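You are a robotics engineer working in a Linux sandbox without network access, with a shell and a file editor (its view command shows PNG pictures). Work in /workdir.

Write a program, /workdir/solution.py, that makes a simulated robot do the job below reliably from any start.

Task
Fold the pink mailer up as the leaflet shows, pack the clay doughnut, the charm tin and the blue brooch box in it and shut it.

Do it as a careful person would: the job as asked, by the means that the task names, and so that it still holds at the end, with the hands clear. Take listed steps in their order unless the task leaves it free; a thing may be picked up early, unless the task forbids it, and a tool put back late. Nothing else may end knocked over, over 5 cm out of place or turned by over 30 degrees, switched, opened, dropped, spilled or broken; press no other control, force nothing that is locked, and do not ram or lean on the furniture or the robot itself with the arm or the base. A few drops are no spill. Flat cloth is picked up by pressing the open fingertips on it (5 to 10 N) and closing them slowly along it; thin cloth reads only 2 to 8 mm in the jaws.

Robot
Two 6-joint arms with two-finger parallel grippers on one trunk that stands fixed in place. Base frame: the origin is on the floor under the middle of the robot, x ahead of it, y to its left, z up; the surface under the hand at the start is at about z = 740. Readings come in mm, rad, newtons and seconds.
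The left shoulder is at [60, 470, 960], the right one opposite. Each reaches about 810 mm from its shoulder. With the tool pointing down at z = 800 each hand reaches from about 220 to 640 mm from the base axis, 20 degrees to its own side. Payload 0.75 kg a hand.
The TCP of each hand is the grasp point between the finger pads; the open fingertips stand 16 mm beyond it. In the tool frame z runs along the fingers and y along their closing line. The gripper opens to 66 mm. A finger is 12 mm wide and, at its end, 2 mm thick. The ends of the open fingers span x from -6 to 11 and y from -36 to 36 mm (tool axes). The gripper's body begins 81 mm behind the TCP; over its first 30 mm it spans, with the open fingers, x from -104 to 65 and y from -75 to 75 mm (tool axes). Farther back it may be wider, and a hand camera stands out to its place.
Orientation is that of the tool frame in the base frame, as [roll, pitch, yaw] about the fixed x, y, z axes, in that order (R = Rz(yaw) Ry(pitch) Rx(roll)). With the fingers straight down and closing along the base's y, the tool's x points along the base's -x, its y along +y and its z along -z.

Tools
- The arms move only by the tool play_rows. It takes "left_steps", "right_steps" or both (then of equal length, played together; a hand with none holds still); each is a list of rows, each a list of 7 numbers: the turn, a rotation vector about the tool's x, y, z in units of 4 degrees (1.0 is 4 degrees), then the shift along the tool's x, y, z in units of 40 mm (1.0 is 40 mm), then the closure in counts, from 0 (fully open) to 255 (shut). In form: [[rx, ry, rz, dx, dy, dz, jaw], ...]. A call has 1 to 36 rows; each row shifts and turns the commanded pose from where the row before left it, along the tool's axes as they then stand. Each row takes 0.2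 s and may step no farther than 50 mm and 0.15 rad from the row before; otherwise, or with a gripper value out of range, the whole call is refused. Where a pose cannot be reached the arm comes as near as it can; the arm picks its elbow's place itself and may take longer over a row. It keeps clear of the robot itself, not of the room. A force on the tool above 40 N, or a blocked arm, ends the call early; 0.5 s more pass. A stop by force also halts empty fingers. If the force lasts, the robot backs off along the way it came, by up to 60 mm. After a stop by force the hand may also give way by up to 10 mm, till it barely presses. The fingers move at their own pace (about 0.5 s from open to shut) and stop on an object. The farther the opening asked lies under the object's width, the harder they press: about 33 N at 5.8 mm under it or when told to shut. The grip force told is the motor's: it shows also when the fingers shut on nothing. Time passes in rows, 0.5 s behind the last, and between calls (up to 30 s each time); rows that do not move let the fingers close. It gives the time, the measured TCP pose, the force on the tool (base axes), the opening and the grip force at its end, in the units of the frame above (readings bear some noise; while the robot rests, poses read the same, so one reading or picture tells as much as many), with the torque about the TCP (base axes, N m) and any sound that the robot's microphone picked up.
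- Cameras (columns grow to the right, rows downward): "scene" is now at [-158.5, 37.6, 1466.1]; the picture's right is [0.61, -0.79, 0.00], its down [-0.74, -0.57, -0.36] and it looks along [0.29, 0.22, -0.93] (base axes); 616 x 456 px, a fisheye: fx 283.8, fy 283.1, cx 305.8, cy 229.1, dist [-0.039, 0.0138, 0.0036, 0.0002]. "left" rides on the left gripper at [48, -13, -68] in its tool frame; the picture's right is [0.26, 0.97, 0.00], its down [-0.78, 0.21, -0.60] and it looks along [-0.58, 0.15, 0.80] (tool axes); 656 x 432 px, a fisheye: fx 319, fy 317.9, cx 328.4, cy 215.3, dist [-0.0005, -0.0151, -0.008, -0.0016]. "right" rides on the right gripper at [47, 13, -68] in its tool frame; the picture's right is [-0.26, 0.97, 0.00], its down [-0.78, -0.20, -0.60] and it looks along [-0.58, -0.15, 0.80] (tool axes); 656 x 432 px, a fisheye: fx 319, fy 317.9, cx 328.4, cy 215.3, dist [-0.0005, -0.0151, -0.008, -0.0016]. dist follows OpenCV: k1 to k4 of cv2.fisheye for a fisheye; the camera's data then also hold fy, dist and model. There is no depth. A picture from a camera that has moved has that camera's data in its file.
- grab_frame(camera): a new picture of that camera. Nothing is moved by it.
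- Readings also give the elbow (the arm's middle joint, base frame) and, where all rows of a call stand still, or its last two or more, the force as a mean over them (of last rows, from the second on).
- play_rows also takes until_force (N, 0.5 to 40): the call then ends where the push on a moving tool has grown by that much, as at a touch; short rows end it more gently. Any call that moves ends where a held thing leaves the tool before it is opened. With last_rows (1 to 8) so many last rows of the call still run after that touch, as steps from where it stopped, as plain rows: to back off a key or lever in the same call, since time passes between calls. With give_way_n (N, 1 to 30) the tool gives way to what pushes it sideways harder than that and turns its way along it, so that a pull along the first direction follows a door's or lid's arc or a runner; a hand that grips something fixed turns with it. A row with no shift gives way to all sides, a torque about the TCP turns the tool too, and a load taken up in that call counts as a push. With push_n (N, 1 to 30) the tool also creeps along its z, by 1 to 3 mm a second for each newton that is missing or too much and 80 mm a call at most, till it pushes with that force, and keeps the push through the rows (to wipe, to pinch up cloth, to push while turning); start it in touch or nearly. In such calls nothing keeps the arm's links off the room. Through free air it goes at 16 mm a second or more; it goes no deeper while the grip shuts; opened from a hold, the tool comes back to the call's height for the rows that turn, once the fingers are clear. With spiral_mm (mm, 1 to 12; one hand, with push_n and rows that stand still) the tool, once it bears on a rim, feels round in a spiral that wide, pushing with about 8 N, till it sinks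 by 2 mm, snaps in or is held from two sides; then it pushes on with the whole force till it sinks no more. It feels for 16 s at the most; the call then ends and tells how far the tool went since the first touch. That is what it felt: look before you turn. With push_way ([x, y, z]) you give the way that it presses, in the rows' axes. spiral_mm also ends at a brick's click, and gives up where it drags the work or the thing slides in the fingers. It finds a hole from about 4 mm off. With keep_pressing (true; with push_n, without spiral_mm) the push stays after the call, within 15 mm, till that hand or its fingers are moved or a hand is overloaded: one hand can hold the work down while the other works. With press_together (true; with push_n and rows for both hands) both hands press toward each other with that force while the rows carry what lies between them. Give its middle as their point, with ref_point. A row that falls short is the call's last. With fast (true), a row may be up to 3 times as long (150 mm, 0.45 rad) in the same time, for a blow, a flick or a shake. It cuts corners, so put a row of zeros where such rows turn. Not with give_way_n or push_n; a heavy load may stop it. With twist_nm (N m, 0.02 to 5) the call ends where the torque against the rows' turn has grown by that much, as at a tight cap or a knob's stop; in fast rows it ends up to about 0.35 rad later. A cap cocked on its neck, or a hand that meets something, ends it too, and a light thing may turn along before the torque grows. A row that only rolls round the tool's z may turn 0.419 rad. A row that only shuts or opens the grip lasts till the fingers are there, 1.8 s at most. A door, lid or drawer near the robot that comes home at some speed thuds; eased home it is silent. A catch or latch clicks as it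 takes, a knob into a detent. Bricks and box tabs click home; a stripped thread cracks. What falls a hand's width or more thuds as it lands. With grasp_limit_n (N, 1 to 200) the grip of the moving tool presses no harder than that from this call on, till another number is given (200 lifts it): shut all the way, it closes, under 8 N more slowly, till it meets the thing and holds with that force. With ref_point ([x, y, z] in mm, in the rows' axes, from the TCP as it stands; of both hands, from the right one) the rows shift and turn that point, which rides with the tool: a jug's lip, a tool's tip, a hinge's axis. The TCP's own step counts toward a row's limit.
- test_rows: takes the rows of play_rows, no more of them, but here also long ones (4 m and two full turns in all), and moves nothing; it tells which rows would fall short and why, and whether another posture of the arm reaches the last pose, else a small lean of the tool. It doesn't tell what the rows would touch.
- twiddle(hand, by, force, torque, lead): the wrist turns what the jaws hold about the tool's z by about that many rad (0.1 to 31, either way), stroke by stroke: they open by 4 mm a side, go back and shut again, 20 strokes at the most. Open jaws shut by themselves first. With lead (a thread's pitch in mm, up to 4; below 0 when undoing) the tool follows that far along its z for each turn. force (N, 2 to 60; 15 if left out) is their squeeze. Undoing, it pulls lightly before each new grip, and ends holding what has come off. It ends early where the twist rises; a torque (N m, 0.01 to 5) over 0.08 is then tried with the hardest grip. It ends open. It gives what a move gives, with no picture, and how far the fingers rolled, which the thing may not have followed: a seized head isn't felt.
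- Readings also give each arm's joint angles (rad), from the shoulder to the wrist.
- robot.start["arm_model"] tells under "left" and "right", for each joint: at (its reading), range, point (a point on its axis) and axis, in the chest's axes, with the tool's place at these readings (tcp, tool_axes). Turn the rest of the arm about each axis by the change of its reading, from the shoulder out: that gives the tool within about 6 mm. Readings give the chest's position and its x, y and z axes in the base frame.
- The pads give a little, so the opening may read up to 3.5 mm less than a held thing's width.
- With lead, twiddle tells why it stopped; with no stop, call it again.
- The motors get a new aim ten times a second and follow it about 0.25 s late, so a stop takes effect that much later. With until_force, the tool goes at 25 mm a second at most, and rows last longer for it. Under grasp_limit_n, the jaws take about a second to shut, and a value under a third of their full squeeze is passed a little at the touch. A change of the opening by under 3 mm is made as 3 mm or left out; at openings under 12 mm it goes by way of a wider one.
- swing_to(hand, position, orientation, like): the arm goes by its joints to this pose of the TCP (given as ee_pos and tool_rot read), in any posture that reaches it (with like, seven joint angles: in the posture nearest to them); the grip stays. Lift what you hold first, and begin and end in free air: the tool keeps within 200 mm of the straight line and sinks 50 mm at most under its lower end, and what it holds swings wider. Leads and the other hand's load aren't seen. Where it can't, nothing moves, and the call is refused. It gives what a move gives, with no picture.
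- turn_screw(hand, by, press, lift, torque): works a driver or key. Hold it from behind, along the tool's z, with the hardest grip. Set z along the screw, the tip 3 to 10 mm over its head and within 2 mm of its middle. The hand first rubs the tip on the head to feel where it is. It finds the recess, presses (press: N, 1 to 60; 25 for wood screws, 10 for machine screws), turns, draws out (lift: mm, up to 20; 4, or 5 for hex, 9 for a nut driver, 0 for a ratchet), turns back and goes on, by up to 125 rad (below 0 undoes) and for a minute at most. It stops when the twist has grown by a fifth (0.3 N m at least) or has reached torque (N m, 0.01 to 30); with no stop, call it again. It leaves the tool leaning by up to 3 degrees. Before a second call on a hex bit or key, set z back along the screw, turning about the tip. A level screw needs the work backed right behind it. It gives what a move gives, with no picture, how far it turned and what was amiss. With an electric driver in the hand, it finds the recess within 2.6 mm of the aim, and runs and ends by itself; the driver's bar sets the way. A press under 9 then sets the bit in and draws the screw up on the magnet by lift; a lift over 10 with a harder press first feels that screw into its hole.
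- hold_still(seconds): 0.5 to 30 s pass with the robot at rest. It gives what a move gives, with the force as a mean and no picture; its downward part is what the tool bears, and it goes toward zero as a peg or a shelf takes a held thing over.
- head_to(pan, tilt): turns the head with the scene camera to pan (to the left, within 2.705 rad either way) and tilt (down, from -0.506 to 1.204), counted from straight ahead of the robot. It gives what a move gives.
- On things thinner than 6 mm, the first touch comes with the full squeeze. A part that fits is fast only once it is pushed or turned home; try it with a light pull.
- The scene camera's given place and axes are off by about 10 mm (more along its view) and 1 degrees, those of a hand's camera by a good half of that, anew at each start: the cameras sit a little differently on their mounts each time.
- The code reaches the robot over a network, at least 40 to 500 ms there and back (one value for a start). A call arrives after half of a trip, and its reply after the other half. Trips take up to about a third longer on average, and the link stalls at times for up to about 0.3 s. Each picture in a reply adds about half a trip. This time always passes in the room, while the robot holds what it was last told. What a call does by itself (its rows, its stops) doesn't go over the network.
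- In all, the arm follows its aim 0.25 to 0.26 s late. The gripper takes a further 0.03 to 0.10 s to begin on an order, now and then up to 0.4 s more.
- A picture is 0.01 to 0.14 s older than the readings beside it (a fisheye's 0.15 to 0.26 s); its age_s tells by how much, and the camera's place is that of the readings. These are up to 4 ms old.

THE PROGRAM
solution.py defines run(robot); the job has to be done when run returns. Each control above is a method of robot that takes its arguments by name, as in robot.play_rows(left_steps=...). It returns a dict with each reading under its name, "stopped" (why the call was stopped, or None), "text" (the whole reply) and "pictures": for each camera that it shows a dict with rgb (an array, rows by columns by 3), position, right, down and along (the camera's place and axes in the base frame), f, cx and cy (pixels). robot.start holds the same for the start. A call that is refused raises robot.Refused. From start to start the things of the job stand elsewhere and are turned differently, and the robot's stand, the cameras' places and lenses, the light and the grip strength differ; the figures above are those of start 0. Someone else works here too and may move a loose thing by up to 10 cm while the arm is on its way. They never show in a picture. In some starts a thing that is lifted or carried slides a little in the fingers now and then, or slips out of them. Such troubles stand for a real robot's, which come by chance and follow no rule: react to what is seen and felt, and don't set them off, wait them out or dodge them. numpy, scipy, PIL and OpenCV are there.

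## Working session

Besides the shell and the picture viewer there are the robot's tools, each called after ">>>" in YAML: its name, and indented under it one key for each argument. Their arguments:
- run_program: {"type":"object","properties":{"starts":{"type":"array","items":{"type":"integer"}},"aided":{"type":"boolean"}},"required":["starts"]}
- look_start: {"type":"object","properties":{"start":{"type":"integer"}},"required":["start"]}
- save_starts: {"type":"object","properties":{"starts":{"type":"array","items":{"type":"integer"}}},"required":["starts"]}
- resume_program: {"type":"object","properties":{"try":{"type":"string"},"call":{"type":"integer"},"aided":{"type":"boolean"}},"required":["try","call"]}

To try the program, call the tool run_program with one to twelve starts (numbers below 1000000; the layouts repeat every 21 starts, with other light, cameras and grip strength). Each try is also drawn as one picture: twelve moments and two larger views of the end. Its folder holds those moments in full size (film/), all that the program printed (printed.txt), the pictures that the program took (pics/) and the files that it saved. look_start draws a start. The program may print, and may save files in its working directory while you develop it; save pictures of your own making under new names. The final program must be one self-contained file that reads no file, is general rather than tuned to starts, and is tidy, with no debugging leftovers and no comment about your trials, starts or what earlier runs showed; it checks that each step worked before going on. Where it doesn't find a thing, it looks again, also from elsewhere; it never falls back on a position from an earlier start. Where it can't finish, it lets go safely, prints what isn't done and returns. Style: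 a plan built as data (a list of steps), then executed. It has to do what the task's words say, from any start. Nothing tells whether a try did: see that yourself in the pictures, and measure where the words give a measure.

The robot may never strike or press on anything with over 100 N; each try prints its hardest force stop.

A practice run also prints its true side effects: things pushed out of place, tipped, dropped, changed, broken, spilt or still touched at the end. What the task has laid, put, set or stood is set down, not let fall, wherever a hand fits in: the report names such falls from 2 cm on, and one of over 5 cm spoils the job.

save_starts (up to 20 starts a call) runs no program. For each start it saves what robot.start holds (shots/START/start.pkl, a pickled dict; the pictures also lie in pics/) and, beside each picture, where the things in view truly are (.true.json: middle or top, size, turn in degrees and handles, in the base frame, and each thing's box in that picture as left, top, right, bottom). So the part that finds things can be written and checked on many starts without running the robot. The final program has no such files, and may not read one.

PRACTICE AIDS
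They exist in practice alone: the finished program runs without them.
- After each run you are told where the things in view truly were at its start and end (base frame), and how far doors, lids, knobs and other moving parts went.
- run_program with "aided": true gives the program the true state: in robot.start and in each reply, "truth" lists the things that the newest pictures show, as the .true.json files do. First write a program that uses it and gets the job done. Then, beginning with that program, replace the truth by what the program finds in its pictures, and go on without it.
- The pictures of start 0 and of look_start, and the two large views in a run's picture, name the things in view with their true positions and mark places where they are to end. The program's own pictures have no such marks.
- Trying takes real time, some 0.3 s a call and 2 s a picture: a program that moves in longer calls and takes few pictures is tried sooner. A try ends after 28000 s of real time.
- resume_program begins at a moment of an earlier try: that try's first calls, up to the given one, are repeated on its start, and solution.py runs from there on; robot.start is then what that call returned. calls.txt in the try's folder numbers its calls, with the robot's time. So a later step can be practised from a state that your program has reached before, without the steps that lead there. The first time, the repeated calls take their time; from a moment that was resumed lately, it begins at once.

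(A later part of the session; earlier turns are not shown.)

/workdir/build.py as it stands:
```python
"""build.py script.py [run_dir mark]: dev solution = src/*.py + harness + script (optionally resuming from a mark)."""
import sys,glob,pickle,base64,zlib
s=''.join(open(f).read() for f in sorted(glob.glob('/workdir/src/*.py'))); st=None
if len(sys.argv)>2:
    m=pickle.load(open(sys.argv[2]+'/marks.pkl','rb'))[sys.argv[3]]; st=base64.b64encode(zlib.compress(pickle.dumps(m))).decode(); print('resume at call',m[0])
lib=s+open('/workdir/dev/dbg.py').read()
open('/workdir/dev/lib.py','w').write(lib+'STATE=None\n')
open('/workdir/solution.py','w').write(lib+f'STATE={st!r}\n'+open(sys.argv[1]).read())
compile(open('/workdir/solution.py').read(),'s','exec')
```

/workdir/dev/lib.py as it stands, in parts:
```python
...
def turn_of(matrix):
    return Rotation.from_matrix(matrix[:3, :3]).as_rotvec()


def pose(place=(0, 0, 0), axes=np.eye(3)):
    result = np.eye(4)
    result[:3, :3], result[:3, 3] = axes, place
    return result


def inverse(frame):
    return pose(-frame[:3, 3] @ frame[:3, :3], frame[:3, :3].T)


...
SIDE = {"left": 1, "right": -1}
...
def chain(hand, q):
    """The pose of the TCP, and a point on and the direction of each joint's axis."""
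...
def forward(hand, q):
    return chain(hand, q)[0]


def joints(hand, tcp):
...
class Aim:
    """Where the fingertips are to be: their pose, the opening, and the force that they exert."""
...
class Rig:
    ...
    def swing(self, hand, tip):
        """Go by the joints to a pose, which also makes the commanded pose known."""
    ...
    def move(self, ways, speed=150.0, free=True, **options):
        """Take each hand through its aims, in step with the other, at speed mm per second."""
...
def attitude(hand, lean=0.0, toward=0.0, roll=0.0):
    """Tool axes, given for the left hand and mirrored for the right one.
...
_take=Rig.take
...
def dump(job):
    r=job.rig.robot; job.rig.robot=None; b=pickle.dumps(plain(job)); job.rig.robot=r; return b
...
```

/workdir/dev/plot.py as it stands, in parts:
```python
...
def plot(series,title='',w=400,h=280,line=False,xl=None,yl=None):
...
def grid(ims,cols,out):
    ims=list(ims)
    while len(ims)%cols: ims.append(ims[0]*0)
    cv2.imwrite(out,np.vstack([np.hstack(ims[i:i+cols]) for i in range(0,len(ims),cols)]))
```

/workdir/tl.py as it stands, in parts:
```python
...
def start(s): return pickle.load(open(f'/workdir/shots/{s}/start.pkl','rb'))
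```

>>> resume_program:
  try: "007_start13"
  call: 59
  aided: true

```text
start 13: the program ran to its end; ended at 113 s after 11 calls; force stops 1, the hardest at 46 N; side effects: mailer is still touched; picture: runs/012_start13/film.png
truly, at the start (base frame, mm): pink mailer middle [334.0, 77.0, 741.0], turned -100.0 degrees; clay doughnut middle [431.0, -231.0, 749.0], turned 68.0 degrees; pink mailer inside top [338.0, 76.0, 743.0], turned -100.0 degrees; charm tin middle [610.0, -134.0, 750.0], turned -156.0 degrees; blue brooch box middle [458.0, 366.0, 750.0], turned 113.0 degrees; pink mailer left outer wall middle [354.0, 190.0, 741.0], turned to -0.0 degrees (shut 90.0, open 0.0); pink mailer left front ear middle [272.0, 198.0, 741.0], turned to -0.0 degrees (shut 90.0, open 0.0); pink mailer right inner wall middle [305.0, -95.0, 741.0], turned to 0.0 degrees (shut 90.0, open 0.0); pink mailer right wall top middle [310.0, -66.0, 741.0], turned to 0.0 degrees (shut 90.0, open 0.0); pink mailer left wall top middle [359.0, 219.0, 741.0], turned to 0.0 degrees (shut 90.0, open 0.0); pink mailer right outer wall middle [315.0, -37.0, 741.0], turned to -0.0 degrees (shut 90.0, open 0.0); pink mailer right back ear middle [396.0, -45.0, 741.0], turned to 0.0 degrees (shut 90.0, open 0.0); pink mailer front wall middle [253.0, 91.0, 741.0], turned to 0.0 degrees (shut 90.0, open 0.0); pink mailer left inner wall middle [364.0, 248.0, 741.0], turned to 0.0 degrees (shut 90.0, open 0.0); pink mailer left back ear middle [433.0, 171.0, 741.0], turned to 0.0 degrees (shut 90.0, open 0.0); pink mailer back wall middle [416.0, 63.0, 741.0], turned to -0.0 degrees (shut 90.0, open 0.0)
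truly, at the end (base frame, mm): pink mailer middle [341.0, 18.0, 741.0], turned -96.0 degrees; clay doughnut middle [431.0, -231.0, 749.0], turned 68.0 degrees; pink mailer inside top [345.0, 18.0, 743.0], turned -96.0 degrees; charm tin middle [610.0, -134.0, 750.0], turned -156.0 degrees; blue brooch box middle [458.0, 366.0, 750.0], turned 113.0 degrees; pink mailer left front ear middle [271.0, 135.0, 749.0], turned to 16.5 degrees (shut 90.0, open 0.0); pink mailer right outer wall middle [329.0, -96.0, 742.0], turned to 0.0 degrees (shut 90.0, open 0.0); pink mailer left wall top middle [356.0, 162.0, 742.0], turned to -0.0 degrees (shut 90.0, open 0.0); pink mailer left outer wall middle [353.0, 133.0, 742.0], turned to 0.1 degrees (shut 90.0, open 0.0); pink mailer left inner wall middle [360.0, 191.0, 742.0], turned to -0.0 degrees (shut 90.0, open 0.0); pink mailer right front ear middle [249.0, -82.0, 742.0], turned to 0.0 degrees (shut 90.0, open 0.0); pink mailer front wall middle [259.0, 27.0, 742.0], turned to 0.0 degrees (shut 90.0, open 0.0); pink mailer right wall top middle [326.0, -126.0, 742.0], turned to -0.0 degrees (shut 90.0, open 0.0); pink mailer right back ear middle [411.0, -99.0, 742.0], turned to 0.0 degrees (shut 90.0, open 0.0); pink mailer back wall middle [424.0, 10.0, 742.0], turned to -0.0 degrees (shut 90.0, open 0.0); pink mailer right inner wall middle [323.0, -155.0, 742.0], turned to -0.0 degrees (shut 90.0, open 0.0)
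truly, parts that move: pink mailer left outer wall turns from 90 (shut) to 0 (open) degrees: -0 at the start, -0 to 0.2 on the way, 0.1 at the end; pink mailer left front ear turns from 90 (shut) to 0 (open) degrees: -0 at the start, -0 to 42.4 on the way, 16.5 at the end; pink mailer right inner wall turns from 90 (shut) to 0 (open) degrees: 0 at the start, 0 to 0 on the way, -0 at the end; pink mailer right wall top turns from 90 (shut) to 0 (open) degrees: 0 at the start, 0 to 0 on the way, -0 at the end; pink mailer left wall top turns from 90 (shut) to 0 (open) degrees: 0 at the start, 0 to 0 on the way, -0 at the end; pink mailer right outer wall turns from 90 (shut) to 0 (open) degrees: -0 at the start, -0 to -0 on the way, 0 at the end; pink mailer right back ear turns from 90 (shut) to 0 (open) degrees: 0 at the start, 0 to 0 on the way, 0 at the end; pink mailer front wall turns from 90 (shut) to 0 (open) degrees: 0 at the start, 0 to 0 on the way, 0 at the end
```

```bash
cd /workdir; cat $(ls -d runs/* | tail -1)/log.txt | cut -c1-200
```

```text
60 t95 L[-40.2 122.7  60.7] miss[-1.3  0.8  1.5] F[ 2  0 -3] w66.0 R[ -6.8 -89.2  42.1] miss[ 0.3 -1.9 -0.3] F[-2 -3  3] w59.8 M[340, 17, 742]a-6  
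61 t100 L[-78.4 112.6  61.2] miss[-0.6 -1.5  2.7] F[-2  2 -3] w66.0 R[-14.1 -47.5  25.9] miss[ 0.7 -2.6  0.9] F[-3 -4  3] w59.8 M[340, 17, 742]a-6  
62 t101 R[-13.2 -45.9   7.7] miss[ 1.7 -1.1  0.7] F[ -4 -10  22] w60.2 M[341, 18, 741]a-6  
64 t103 L[-79.1 114.9  21.1] miss[-1.   1.1  0.6] F[ 0 -1  3] w66.0 M[341, 18, 741]a-6  
65 t104 L[-76.6 111.2  10.2] miss[ 1.4 -0.7  1.7] F[-3  7 11] w66.0 M[341, 18, 741]a-6  
66 t105 L[-75.  108.3  10.3] miss[3.3 2.1 1.8] F[-4 18 17] w66.0 M[341, 18, 741]a-6  
67 t107 L[-75.8 104.8  15.9] miss[ 2.1 -0.7 -1.8] F[ 0  7 -6] w66.0 M[341, 18, 741]a-6 Lfe=6 
68 t109 L[-75.7  92.4  45.8] miss[ 2.4  0.7 -0.4] F[ 2  4 -2] w66.0 M[341, 18, 741]a-6 Lfe=42 
69 t110 L[-79.  115.7  46.4] miss[-1.2 -2.   1.1] F[ 3 -5 -4] w66.0 M[341, 18, 741]a-6 Lfe=16 
70 t113 L[-69.8 119.7  27.6] miss[ 9.6 13.  -1.3] F[ 1 -3  0] w65.3 M[341, 18, 741]a-6 Lfe=16 stopped in row 9 (left hand): the force on the tool passed its limit at 46 N (the readings are from after 
Traceback (most recent call last):
  File "solution.py", line 658, in run
    try: script(job)
         ~~~~~~^^^^^
  File "solution.py", line 683, in script
    rig.move({h:[A(148,15,lean=50),A(148,2,lean=50),P(5)]},60,False)
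    ~~~~~~~~^^^^^^^^^^^^^^^^^^^^^^^^^^^^^^^^^^^^^^^^^^^^^^^^^^^^^^^^
  File "solution.py", line 475, in move
    raise Trouble("a move was stopped: " + reply["stopped"])
<run_path>.Trouble: a move was stopped: stopped in row 9 (left hand): the force on the tool passed its limit at 46 N (the readings are from after the stop); the commanded pose is now the measured one

== end (call 70)
real 23 cpu 1
```

```bash
cd /workdir; cat dev/plot.py; cat > dev/s7.py <<'EOF'
def script(job):
    rig=job.rig; S=rig.robot; rng=np.random.default_rng(int(abs(S.start['left_ee_pos'][0])*10)); D=[]
    for h in SIDE: rig.swing(h,pose((340,170*SIDE[h],860),attitude(h,20,-90,-45)))
    for p,a in (((340,170,860),(20,-90,-45)),((420,120,830),(5,-90,-90)),((300,130,830),(55,-90,0))):
        rig.move({h:Aim(pose((p[0],p[1]*SIDE[h],p[2]),attitude(h,*a)),66) for h in SIDE})
        q0={h:joints(h,job.arms[h].command) for h in SIDE}
        for k in range(60):
            n=int(rng.choice([1,1,2,4,8])); sc=rng.choice([0.004,0.01,0.025,0.05]); steps={}; rec={}
            for h,arm in job.arms.items():
                qa=joints(h,arm.command); qb=np.clip(qa+rng.normal(0,sc,6)*[0.6,1,1,1,1,1],q0[h]-0.05,q0[h]+0.05); rows=[]
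                for i in range(n):
                    w=forward(h,qa+(qb-qa)*(i+1)/n); st=inverse(arm.command)@w; arm.command=w
                    rows.append([*map(float,np.degrees(turn_of(st))/4),*map(float,st[:3,3]/40),0])
                steps[h+'_steps']=rows; rec[h]=[qa,qb,arm.motors]
            rep=S.play_rows(fast=True,**steps) if max(max(np.linalg.norm(r[:3])/2.1,np.linalg.norm(r[3:6])/1.24) for v in steps.values() for r in v)>1 else S.play_rows(**steps)
            _take(rig,rep)
            for h,arm in job.arms.items(): D.append((h,p,n,*rec[h],arm.motors,rep[h+'_joint angles'],arm.force,rep[h+'_torque'],rep['t']))
    pickle.dump(D,open('fric.pkl','wb'))
EOF
python3 build.py dev/s7.py
```

```text
import numpy as np, cv2
COL=[(200,0,0),(0,0,220),(0,150,0),(0,140,255),(200,0,200),(120,120,0),(0,0,0)]
def plot(series,title='',w=400,h=280,line=False,xl=None,yl=None):
    im=np.full((h,w,3),255,np.uint8); X=np.concatenate([s[0] for s in series]);Y=np.concatenate([s[1] for s in series])
    x0,x1=xl or (X.min(),X.max()); y0,y1=yl or (Y.min(),Y.max()); x1+=1e-9;y1+=1e-9
    f=lambda x,y:(int(35+np.clip((x-x0)/(x1-x0),0,1)*(w-45)),int(h-18-np.clip((y-y0)/(y1-y0),0,1)*(h-36)))
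    for t in np.linspace(0,1,5):
        x=x0+t*(x1-x0);y=y0+t*(y1-y0); cv2.line(im,f(x,y0),f(x,y1),(220,)*3);cv2.line(im,f(x0,y),f(x1,y),(220,)*3)
        cv2.putText(im,f'{x:.3g}'if abs(x)>1e-6 else '0',(f(x,y0)[0]-14,h-4),0,0.35,(0,0,0));cv2.putText(im,f'{y:.3g}' if abs(y)>1e-6 else '0',(1,f(x0,y)[1]+3),0,0.35,(0,0,0))
    for i,(x,y) in enumerate(series):
        P=[f(a,b) for a,b in zip(x,y)]
        for p in P: cv2.circle(im,p,2 if len(X)<400 else 1,COL[i%7],-1)
        if line: cv2.polylines(im,[np.array(P)],False,COL[i%7])
    cv2.putText(im,title,(40,12),0,0.45,(0,0,0)); return im
def grid(ims,cols,out):
    ims=list(ims)
    while len(ims)%cols: ims.append(ims[0]*0)
    cv2.imwrite(out,np.vstack([np.hstack(ims[i:i+cols]) for i in range(0,len(ims),cols)]))
```

>>> run_program:
  starts: [13,34,55]

```text
start 13: the program ran to its end; ended at 246 s after 185 calls; force stops 0; side effects: none; picture: runs/013_start13/film.png
truly, at the start (base frame, mm): pink mailer middle [334.0, 77.0, 741.0], turned -100.0 degrees; clay doughnut middle [431.0, -231.0, 749.0], turned 68.0 degrees; pink mailer inside top [338.0, 76.0, 743.0], turned -100.0 degrees; charm tin middle [610.0, -134.0, 750.0], turned -156.0 degrees; blue brooch box middle [458.0, 366.0, 750.0], turned 113.0 degrees; pink mailer left outer wall middle [354.0, 190.0, 741.0], turned to -0.0 degrees (shut 90.0, open 0.0); pink mailer left front ear middle [272.0, 198.0, 741.0], turned to -0.0 degrees (shut 90.0, open 0.0); pink mailer right inner wall middle [305.0, -95.0, 741.0], turned to 0.0 degrees (shut 90.0, open 0.0); pink mailer right wall top middle [310.0, -66.0, 741.0], turned to 0.0 degrees (shut 90.0, open 0.0); pink mailer left wall top middle [359.0, 219.0, 741.0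], turned to 0.0 degrees (shut 90.0, open 0.0); pink mailer right outer wall middle [315.0, -37.0, 741.0], turned to -0.0 degrees (shut 90.0, open 0.0); pink mailer right back ear middle [396.0, -45.0, 741.0], turned to 0.0 degrees (shut 90.0, open 0.0); pink mailer front wall middle [253.0, 91.0, 741.0], turned to 0.0 degrees (shut 90.0, open 0.0); pink mailer left inner wall middle [364.0, 248.0, 741.0], turned to 0.0 degrees (shut 90.0, open 0.0); pink mailer left back ear middle [433.0, 171.0, 741.0], turned to 0.0 degrees (shut 90.0, open 0.0); pink mailer back wall middle [416.0, 63.0, 741.0], turned to -0.0 degrees (shut 90.0, open 0.0)
truly, at the end (base frame, mm): pink mailer middle [334.0, 77.0, 741.0], turned -100.0 degrees; clay doughnut middle [431.0, -231.0, 749.0], turned 68.0 degrees; pink mailer inside top [338.0, 76.0, 743.0], turned -100.0 degrees; charm tin middle [610.0, -134.0, 750.0], turned -156.0 degrees; blue brooch box middle [458.0, 366.0, 750.0], turned 113.0 degrees; pink mailer front wall middle [253.0, 91.0, 741.0], turned to 0.0 degrees (shut 90.0, open 0.0); pink mailer left front ear middle [272.0, 198.0, 741.0], turned to -0.0 degrees (shut 90.0, open 0.0); pink mailer left outer wall middle [354.0, 190.0, 741.0], turned to -0.0 degrees (shut 90.0, open 0.0); pink mailer right inner wall middle [305.0, -95.0, 741.0], turned to 0.0 degrees (shut 90.0, open 0.0); pink mailer right wall top middle [310.0, -66.0, 741.0], turned to 0.0 degrees (shut 90.0, open 0.0); pink mailer left wall top middle [359.0, 219.0, 741.0], turned to 0.0 degrees (shut 90.0, open 0.0); pink mailer right outer wall middle [315.0, -37.0, 741.0], turned to -0.0 degrees (shut 90.0, open 0.0); pink mailer left inner wall middle [364.0, 248.0, 741.0], turned to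 0.0 degrees (shut 90.0, open 0.0); pink mailer right back ear middle [396.0, -45.0, 741.0], turned to 0.0 degrees (shut 90.0, open 0.0); pink mailer left back ear middle [433.0, 171.0, 741.0], turned to 0.0 degrees (shut 90.0, open 0.0); pink mailer back wall middle [416.0, 63.0, 741.0], turned to -0.0 degrees (shut 90.0, open 0.0)
truly, parts that move: pink mailer left outer wall turns from 90 (shut) to 0 (open) degrees: -0 at the start, -0 to -0 on the way, -0 at the end; pink mailer left front ear turns from 90 (shut) to 0 (open) degrees: -0 at the start, -0 to -0 on the way, -0 at the end; pink mailer right inner wall turns from 90 (shut) to 0 (open) degrees: 0 at the start, 0 to 0 on the way, 0 at the end; pink mailer right wall top turns from 90 (shut) to 0 (open) degrees: 0 at the start, 0 to 0 on the way, 0 at the end; pink mailer left wall top turns from 90 (shut) to 0 (open) degrees: 0 at the start, 0 to 0 on the way, 0 at the end; pink mailer right outer wall turns from 90 (shut) to 0 (open) degrees: -0 at the start, -0 to -0 on the way, -0 at the end; pink mailer right back ear turns from 90 (shut) to 0 (open) degrees: 0 at the start, 0 to 0 on the way, 0 at the end; pink mailer front wall turns from 90 (shut) to 0 (open) degrees: 0 at the start, 0 to 0 on the way, 0 at the end

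start 34: the program ran to its end; ended at 236 s after 185 calls; force stops 0; side effects: none; picture: runs/013_start34/film.png
truly, at the start (base frame, mm): pink mailer middle [334.0, 77.0, 741.0], turned -100.0 degrees; clay doughnut middle [431.0, -231.0, 749.0], turned 68.0 degrees; pink mailer inside top [338.0, 76.0, 743.0], turned -100.0 degrees; charm tin middle [610.0, -134.0, 750.0], turned -156.0 degrees; blue brooch box middle [458.0, 366.0, 750.0], turned 113.0 degrees; pink mailer left inner wall middle [364.0, 248.0, 741.0], turned to 0.0 degrees (shut 90.0, open 0.0); pink mailer left wall top middle [359.0, 219.0, 741.0], turned to 0.0 degrees (shut 90.0, open 0.0); pink mailer left outer wall middle [354.0, 190.0, 741.0], turned to -0.0 degrees (shut 90.0, open 0.0); pink mailer left back ear middle [433.0, 171.0, 741.0], turned to 0.0 degrees (shut 90.0, open 0.0); pink mailer left front ear middle [272.0, 198.0, 741.0], turned to -0.0 degrees (shut 90.0, open 0.0); pink mailer left lid wing middle [514.0, 144.0, 741.0], turned to 0.0 degrees (shut 90.0, open 0.0); pink mailer back wall middle [416.0, 63.0, 741.0], turned to -0.0 degrees (shut 90.0, open 0.0); pink mailer front wall middle [253.0, 91.0, 741.0], turned to 0.0 degrees (shut 90.0, open 0.0); pink mailer lid middle [496.0, 49.0, 741.0], turned to -0.0 degrees (shut 90.0, open 0.0); pink mailer right inner wall middle [305.0, -95.0, 741.0], turned to 0.0 degrees (shut 90.0, open 0.0); pink mailer right wall top middle [310.0, -66.0, 741.0], turned to 0.0 degrees (shut 90.0, open 0.0)
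truly, at the end (base frame, mm): pink mailer middle [334.0, 77.0, 741.0], turned -100.0 degrees; clay doughnut middle [431.0, -231.0, 749.0], turned 68.0 degrees; pink mailer inside top [338.0, 76.0, 743.0], turned -100.0 degrees; charm tin middle [610.0, -134.0, 750.0], turned -156.0 degrees; blue brooch box middle [458.0, 366.0, 750.0], turned 113.0 degrees; pink mailer right inner wall middle [305.0, -95.0, 741.0], turned to 0.0 degrees (shut 90.0, open 0.0); pink mailer front wall middle [253.0, 91.0, 741.0], turned to 0.0 degrees (shut 90.0, open 0.0); pink mailer left front ear middle [272.0, 198.0, 741.0], turned to -0.0 degrees (shut 90.0, open 0.0); pink mailer left outer wall middle [354.0, 190.0, 741.0], turned to -0.0 degrees (shut 90.0, open 0.0); pink mailer right wall top middle [310.0, -66.0, 741.0], turned to 0.0 degrees (shut 90.0, open 0.0); pink mailer left wall top middle [359.0, 219.0, 741.0], turned to 0.0 degrees (shut 90.0, open 0.0); pink mailer right outer wall middle [315.0, -37.0, 741.0], turned to -0.0 degrees (shut 90.0, open 0.0); pink mailer left inner wall middle [364.0, 248.0, 741.0], turned to 0.0 degrees (shut 90.0, open 0.0); pink mailer right front ear middle [235.0, -18.0, 741.0], turned to -0.0 degrees (shut 90.0, open 0.0); pink mailer back wall middle [416.0, 63.0, 741.0], turned to -0.0 degrees (shut 90.0, open 0.0); pink mailer left back ear middle [433.0, 171.0, 741.0], turned to 0.0 degrees (shut 90.0, open 0.0)
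truly, parts that move: pink mailer left inner wall turns from 90 (shut) to 0 (open) degrees: 0 at the start, 0 to 0 on the way, 0 at the end; pink mailer left wall top turns from 90 (shut) to 0 (open) degrees: 0 at the start, 0 to 0 on the way, 0 at the end; pink mailer left outer wall turns from 90 (shut) to 0 (open) degrees: -0 at the start, -0 to -0 on the way, -0 at the end; pink mailer left back ear turns from 90 (shut) to 0 (open) degrees: 0 at the start, 0 to 0 on the way, 0 at the end; pink mailer left front ear turns from 90 (shut) to 0 (open) degrees: -0 at the start, -0 to -0 on the way, -0 at the end; pink mailer left lid wing turns from 90 (shut) to 0 (open) degrees: 0 at the start, 0 to 0 on the way, 0 at the end; pink mailer back wall turns from 90 (shut) to 0 (open) degrees: -0 at the start, -0 to -0 on the way, -0 at the end; pink mailer front wall turns from 90 (shut) to 0 (open) degrees: 0 at the start, 0 to 0 on the way, 0 at the end

start 55: the program ran to its end; ended at 235 s after 185 calls; force stops 0; side effects: none; picture: runs/013_start55/film.png
truly, at the start (base frame, mm): pink mailer middle [334.0, 76.0, 741.0], turned -100.0 degrees; clay doughnut middle [431.0, -232.0, 749.0], turned 68.0 degrees; pink mailer inside top [338.0, 76.0, 743.0], turned -100.0 degrees; charm tin middle [610.0, -134.0, 750.0], turned -156.0 degrees; blue brooch box middle [458.0, 365.0, 750.0], turned 113.0 degrees; pink mailer right wall top middle [310.0, -66.0, 741.0], turned to 0.0 degrees (shut 90.0, open 0.0); pink mailer right inner wall middle [305.0, -95.0, 741.0], turned to 0.0 degrees (shut 90.0, open 0.0); pink mailer right outer wall middle [315.0, -37.0, 741.0], turned to -0.0 degrees (shut 90.0, open 0.0); pink mailer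 right back ear middle [396.0, -45.0, 741.0], turned to 0.0 degrees (shut 90.0, open 0.0); pink mailer right front ear middle [235.0, -18.0, 741.0], turned to -0.0 degrees (shut 90.0, open 0.0); pink mailer right lid wing middle [481.0, -46.0, 741.0], turned to 0.0 degrees (shut 90.0, open 0.0); pink mailer back wall middle [416.0, 62.0, 741.0], turned to -0.0 degrees (shut 90.0, open 0.0); pink mailer left wall top middle [359.0, 219.0, 741.0], turned to 0.0 degrees (shut 90.0, open 0.0); pink mailer left inner wall middle [364.0, 248.0, 741.0], turned to 0.0 degrees (shut 90.0, open 0.0); pink mailer left outer wall middle [354.0, 190.0, 741.0], turned to -0.0 degrees (shut 90.0, open 0.0); pink mailer left front ear middle [272.0, 198.0, 741.0], turned to -0.0 degrees (shut 90.0, open 0.0)
truly, at the end (base frame, mm): pink mailer middle [334.0, 76.0, 741.0], turned -100.0 degrees; clay doughnut middle [431.0, -232.0, 749.0], turned 68.0 degrees; pink mailer inside top [338.0, 76.0, 743.0], turned -100.0 degrees; charm tin middle [610.0, -134.0, 750.0], turned -156.0 degrees; blue brooch box middle [458.0, 365.0, 750.0], turned 113.0 degrees; pink mailer right inner wall middle [305.0, -95.0, 741.0], turned to 0.0 degrees (shut 90.0, open 0.0); pink mailer left outer wall middle [354.0, 190.0, 741.0], turned to -0.0 degrees (shut 90.0, open 0.0); pink mailer left front ear middle [272.0, 198.0, 741.0], turned to -0.0 degrees (shut 90.0, open 0.0); pink mailer right wall top middle [310.0, -66.0, 741.0], turned to 0.0 degrees (shut 90.0, open 0.0); pink mailer left wall top middle [359.0, 219.0, 741.0], turned to 0.0 degrees (shut 90.0, open 0.0); pink mailer front wall middle [253.0, 90.0, 741.0], turned to 0.0 degrees (shut 90.0, open 0.0); pink mailer left inner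 wall middle [364.0, 248.0, 741.0], turned to 0.0 degrees (shut 90.0, open 0.0); pink mailer right outer wall middle [315.0, -37.0, 741.0], turned to -0.0 degrees (shut 90.0, open 0.0); pink mailer left back ear middle [433.0, 171.0, 741.0], turned to 0.0 degrees (shut 90.0, open 0.0); pink mailer back wall middle [416.0, 62.0, 741.0], turned to -0.0 degrees (shut 90.0, open 0.0); pink mailer right back ear middle [396.0, -45.0, 741.0], turned to 0.0 degrees (shut 90.0, open 0.0)
truly, parts that move: pink mailer right wall top turns from 90 (shut) to 0 (open) degrees: 0 at the start, 0 to 0 on the way, 0 at the end; pink mailer right inner wall turns from 90 (shut) to 0 (open) degrees: 0 at the start, 0 to 0 on the way, 0 at the end; pink mailer right outer wall turns from 90 (shut) to 0 (open) degrees: -0 at the start, -0 to -0 on the way, -0 at the end; pink mailer right back ear turns from 90 (shut) to 0 (open) degrees: 0 at the start, 0 to 0 on the way, 0 at the end; pink mailer right front ear turns from 90 (shut) to 0 (open) degrees: -0 at the start, -0 to -0 on the way, -0 at the end; pink mailer right lid wing turns from 90 (shut) to 0 (open) degrees: 0 at the start, 0 to 0 on the way, 0 at the end; pink mailer back wall turns from 90 (shut) to 0 (open) degrees: -0 at the start, -0 to -0 on the way, -0 at the end; pink mailer left wall top turns from 90 (shut) to 0 (open) degrees: 0 at the start, 0 to 0 on the way, 0 at the end
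```

```bash
cd /workdir; for d in $(ls -d runs/* | tail -3); do tail -3 $d/log.txt | cut -c1-200; done
```

```text
125 t167 L[300.  131.3 831. ] miss[-0.   1.3  1. ] F[0 0 3] w66.0 R[ 299.9 -129.6  828.1] miss[-0.1  0.4 -1.9] F[1 1 3] w66.0  
== end (call 185)
real 142 cpu 1
125 t163 L[301.5 131.  827.8] miss[ 1.5  1.  -2.2] F[ 0 -1  2] w66.0 R[ 300.7 -129.7  828.8] miss[ 0.7  0.3 -1.2] F[1 1 2] w66.0  
== end (call 185)
real 140 cpu 1
125 t156 L[299.1 133.1 826.1] miss[-0.9  3.1 -3.9] F[0 0 3] w65.9 R[ 300.6 -129.6  828.4] miss[ 0.6  0.4 -1.6] F[1 1 4] w65.9  
== end (call 185)
real 133 cpu 1
```

```bash
cd /workdir; cat > dev/an12.py <<'EOF'
import pickle,numpy as np,sys
sys.path.insert(0,'dev'); from plot import *
ims=[]
for s in (13,34,55):
    D=pickle.load(open(f'runs/013_start{s}/fric.pkl','rb'))
    for h in ('left','right')[:2 if s==13 else 1]:
        R=[d for d in D if d[0]==h]; qa,qb,m0,m1=[np.array([d[i] for d in R]) for i in (3,4,5,6)]; n=np.array([d[2] for d in R]); g=np.arange(len(R))//60
        for j in range(6):
            ims.append(plot([(1000*(qb-m0)[g==k,j],1000*(m1-qb)[g==k,j]) for k in range(3)],f'{s} {h} j{j}',w=320,h=260,xl=(-60,60),yl=(-30,30) if j in(1,2) else (-16,16)))
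grid(ims,6,'/tmp/a.png')
EOF
python3 dev/an12.py
```

```text
(no output)
```

View /tmp/a.png

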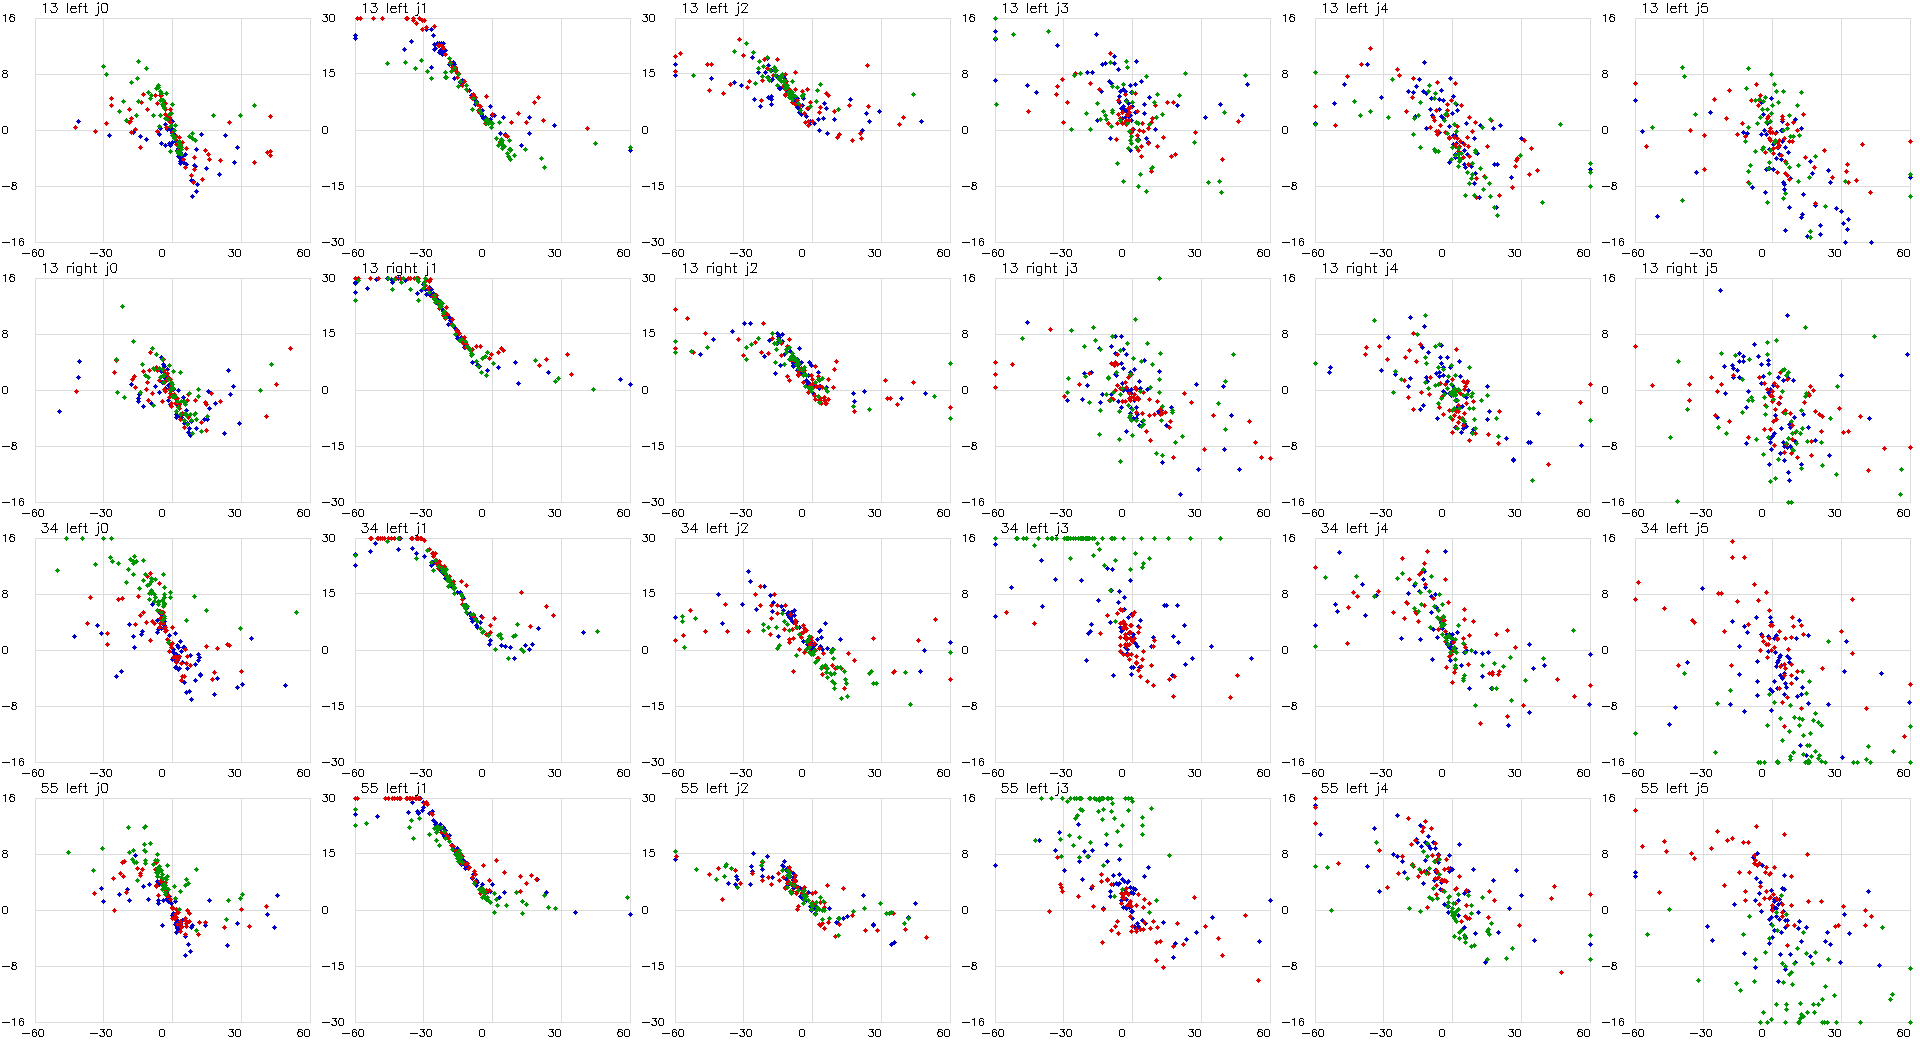

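```bash
cd /workdir; cat > dev/an12.py <<'EOF'
import pickle,numpy as np,sys
sys.path.insert(0,'dev'); from plot import *; from lib import *
ims=[]
for s,h in ((13,'left'),):
    D=pickle.load(open(f'runs/013_start{s}/fric.pkl','rb'))
    R=[d for d in D if d[0]==h]; qa,qb,m0,m1,ja,F,T=[np.array([d[i] for d in R]) for i in (3,4,5,6,7,8,9)]; n=np.array([d[2] for d in R]); g=np.arange(len(R))//60
    ja=np.delete(ja,2,1)*np.where([1,0,0,1,0,1],-SIDE[h],1)
    tau=[]
    for m,f,t in zip(m1,F,T):
        tcp,p,a=chain(h,m); tau.append(np.cross(a,tcp[:3,3]-p)@f/1000+a@t)
    tau=np.array(tau); i=np.arange(len(R))
    for j in range(6): ims.append(plot([(1000*(m1-qb)[g==k,j],tau[g==k,j]) for k in range(3)],f'tau vs err j{j}',w=320,h=260))
    for j in range(6): ims.append(plot([(i,1000*(m1-ja)[:,j])],f'ik - reading j{j}',w=320,h=260))
    for j in range(6): ims.append(plot([(i[:40],1000*(qb-qb[0])[:40,j]),(i[:40],1000*(m1-qb[0])[:40,j])],f'cmd, meas j{j}',w=320,h=260,line=True))
    for j in range(6): ims.append(plot([(1000*np.diff(ja[:,j]),tau[1:,j])],f'tau vs moved j{j}',w=320,h=260,xl=(-40,40)))
grid(ims,6,'/tmp/a.png')
EOF
python3 dev/an12.py
```

```text
(no output)
```

View /tmp/a.png

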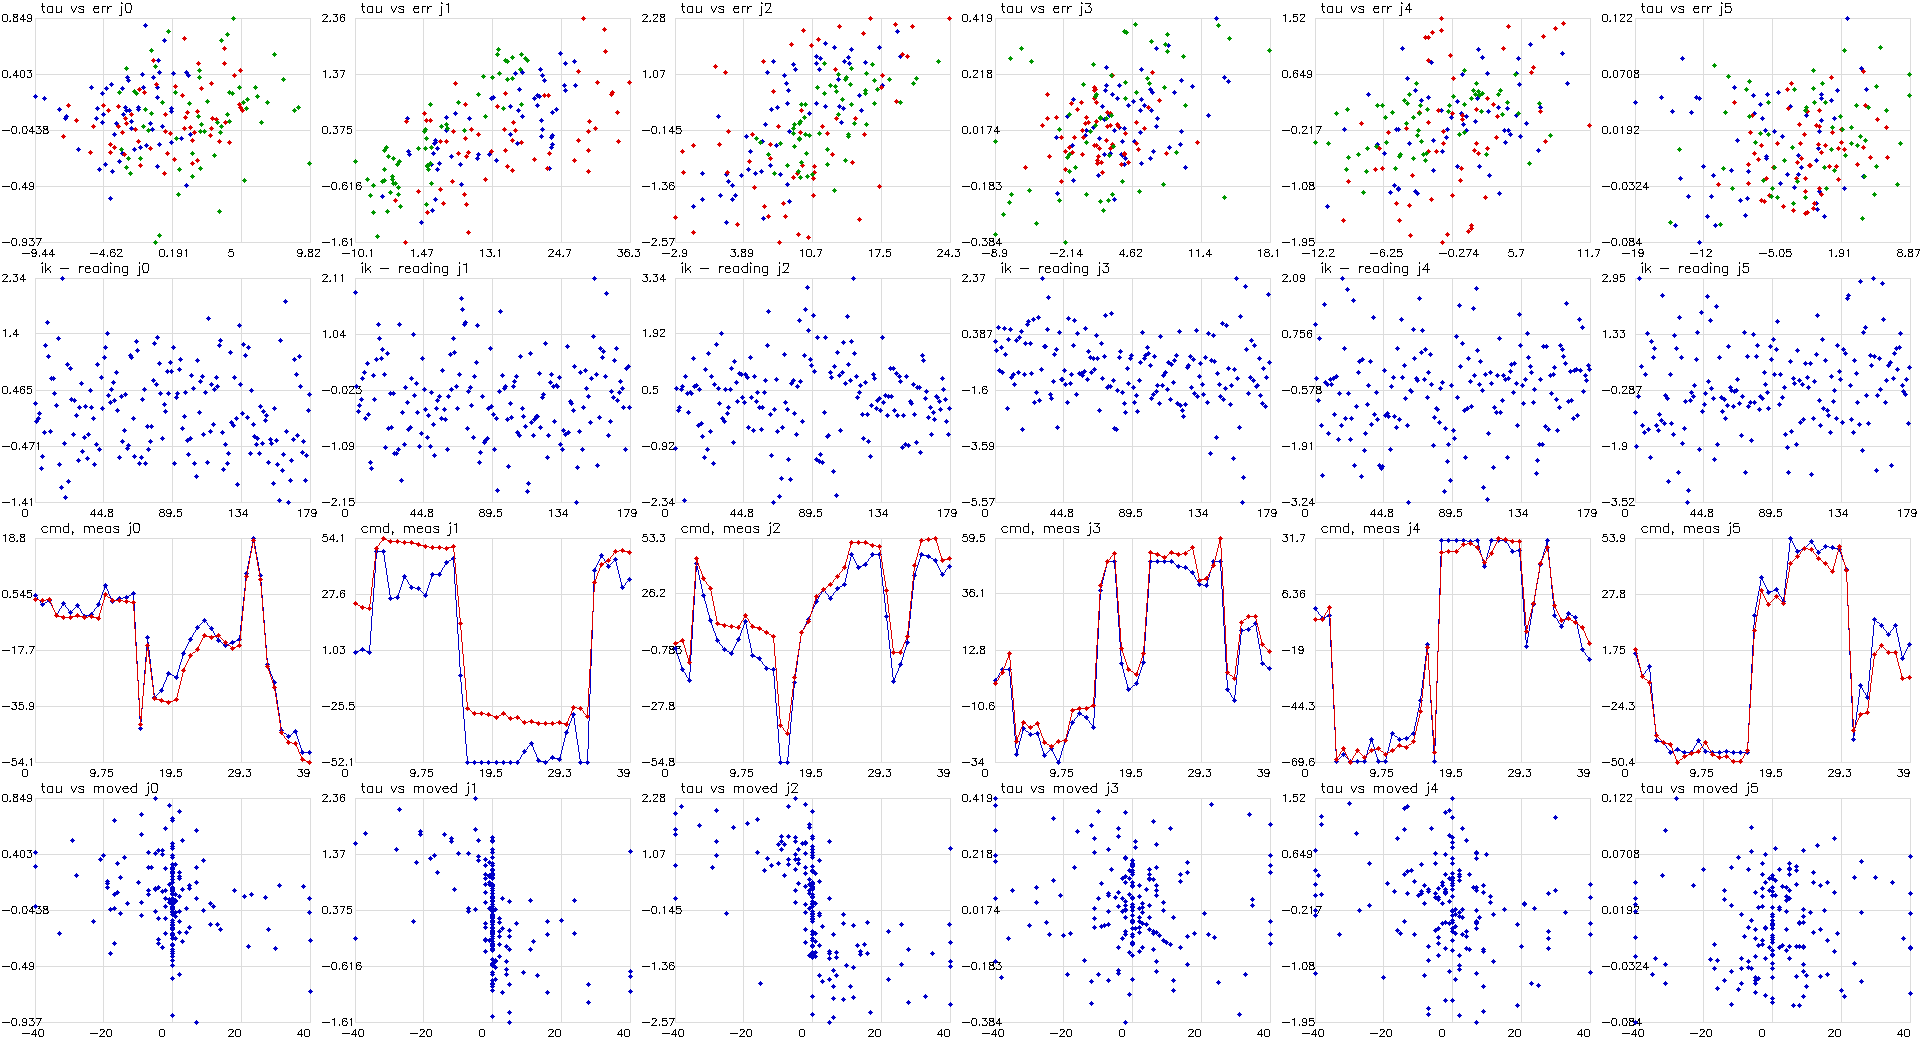

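```bash
cd /workdir; cat > dev/an12.py <<'EOF'
import pickle,numpy as np,sys
sys.path.insert(0,'dev'); from plot import *; from lib import *
ims=[]
for s,h in ((13,'left'),(13,'right'),(34,'left'),(55,'left')):
    D=pickle.load(open(f'runs/013_start{s}/fric.pkl','rb'))
    R=[d for d in D if d[0]==h]; qa,qb,m0,m1,ja,F,T=[np.array([d[i] for d in R]) for i in (3,4,5,6,7,8,9)]; n=np.array([d[2] for d in R]); g=np.arange(len(R))//60
    E=[]
    for a,b in zip(qb,m1):
        A,B=forward(h,a),forward(h,b); E.append(np.r_[B[:3,3]-A[:3,3],1000*turn_of(B[:3,:3]@A[:3,:3].T)])
    E=np.array(E); i=np.arange(len(R))
    for j in range(6): ims.append(plot([(i,E[:,j])],f'{s} {h} '+'x y z rx ry rz'.split()[j],w=320,h=230,line=True))
grid(ims,6,'/tmp/a.png')
R=pickle.load(open('runs/013_start13/rec.pkl','rb')); print(R[20][2]); print(R[20][3]['text']); print(R[20][3].keys())
EOF
python3 dev/an12.py
```

```text
{'left_steps': [[-0.013542465493530706, -0.015856458799679944, 0.13056028292698388, 0.020760969134039443, -0.012956014388986147, 0.028036472874023843, 0], [-0.013724489528421513, -0.01575829807510142, 0.13066737208059317, 0.02083041729490276, -0.013119210900896405, 0.027824476613523073, 0], [-0.013905079552620691, -0.015658751482006652, 0.13077507280205114, 0.020897034902510825, -0.013283756325566998, 0.02761132927411154, 0], [-0.014084224595968049, -0.01555784241831366, 0.13088337863053923, 0.020960801570453214, -0.013449603373414476, 0.027397043079560035, 0], [-0.014261914077707577, -0.015455594385586885, 0.1309922830723342, 0.02102169769032116, -0.013616704452657303, 0.027181630310025184, 0], [-0.014438137807727713, -0.015352030982574705, 0.13110177960119793, 0.02107970443620246, -0.013785011682056592, 0.026965103301094473, 0], [-0.014612885987657923, -0.015247175898770553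, 0.13121186165886994, 0.021134803768984512, -0.013954476903710145, 0.026747474442896647, 0], [-0.014786149211919527, -0.01514105290793636, 0.1313225226553985, 0.021186978440441352, -0.014125051695891955, 0.026528756179104107, 0]], 'right_steps': [[-0.015524057278630486, 0.19573088097884186, 0.057539791922679946, 0.06711358914836722, -0.009450500295863407, 0.10832386388324551, 0], [-0.014777907833744313, 0.19578956227681132, 0.057511935558961697, 0.06691711413659789, -0.009693761076234963, 0.10833065829625639, 0], [-0.014030251865030686, 0.19584482083571486, 0.05748851952542651, 0.066719466395962, -0.009938771021642978, 0.10833653030782102, 0], [-0.013281168613064467, 0.195896637769191, 0.057469560684000415, 0.06652063096209844, -0.01018550920239214, 0.10834147455580875, 0], [-0.012530737696063565, 0.19594499500685728, 0.05745507501290476, 0.06632059311500456, -0.010433954204097873, 0.1083454857844373, 0], [-0.01177903909211308, 0.19598987530000866, 0.05744507760367968, 0.0661193383841379, -0.010684084133035298, 0.1083485588455062, 0], [-0.011026153121334151, 0.19603126222710915, 0.05743958265829448, 0.06591685255334738, -0.010935876621456586, 0.10835068869951954, 0], [-0.01027216042795007, 0.1960691401990854, 0.05743860348650699, 0.0657131216658314, -0.011189308833088062, 0.10835187041687107, 0]]}
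t: 31.6
left_ee_pos: [351.1, 161.1, 898.8]
left_tool_rot: [-2.962, 0.351, 2.314]
left_wrist_force: [6.3, -4.1, -0.8]
left_torque: [0.13, 0.14, -0.08]
left_grip_width: 66.0
left_finger_force: 0.2
left_joint angles: [0.712, 0.162, 0.0, 1.983, 0.344, 0.698, -0.379]
left_elbow: [141.0, 399.9, 1246.1]
right_ee_pos: [326.7, -182.0, 850.5]
right_tool_rot: [2.852, 0.187, -2.463]
right_wrist_force: [1.0, 0.5, 2.8]
right_torque: [-0.12, 0.15, 0.07]
right_grip_width: 66.0
right_finger_force: 0.0
right_joint angles: [0.677, 0.237, 0.0, 2.059, 0.452, 0.712, -0.354]
right_elbow: [159.9, -389.9, 1238.1]
left joints allow a turn about the tool's z of: [2.618, -3.316]
right joints allow a turn about the tool's z of: [3.316, -2.618]
chest position: [-0.2, -0.2, 960.2]
chest axes: [[1.0, 0.0, 0.0], [0.0, 1.0, 0.0], [0.0, 0.0, 1.0]]
head pan, tilt: [-0.363, 0.857]
dict_keys(['stopped', 'text', 't', 'left_ee_pos', 'left_tool_rot', 'left_wrist_force', 'left_torque', 'left_grip_width', 'left_finger_force', 'left_joint angles', 'left_elbow', 'right_ee_pos', 'right_tool_rot', 'right_wrist_force', 'right_torque', 'right_grip_width', 'right_finger_force', 'right_joint angles', 'right_elbow', "left joints allow a turn about the tool's z of", "right joints allow a turn about the tool's z of", 'chest position', 'chest axes', 'head pan, tilt', 'pictures'])
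```

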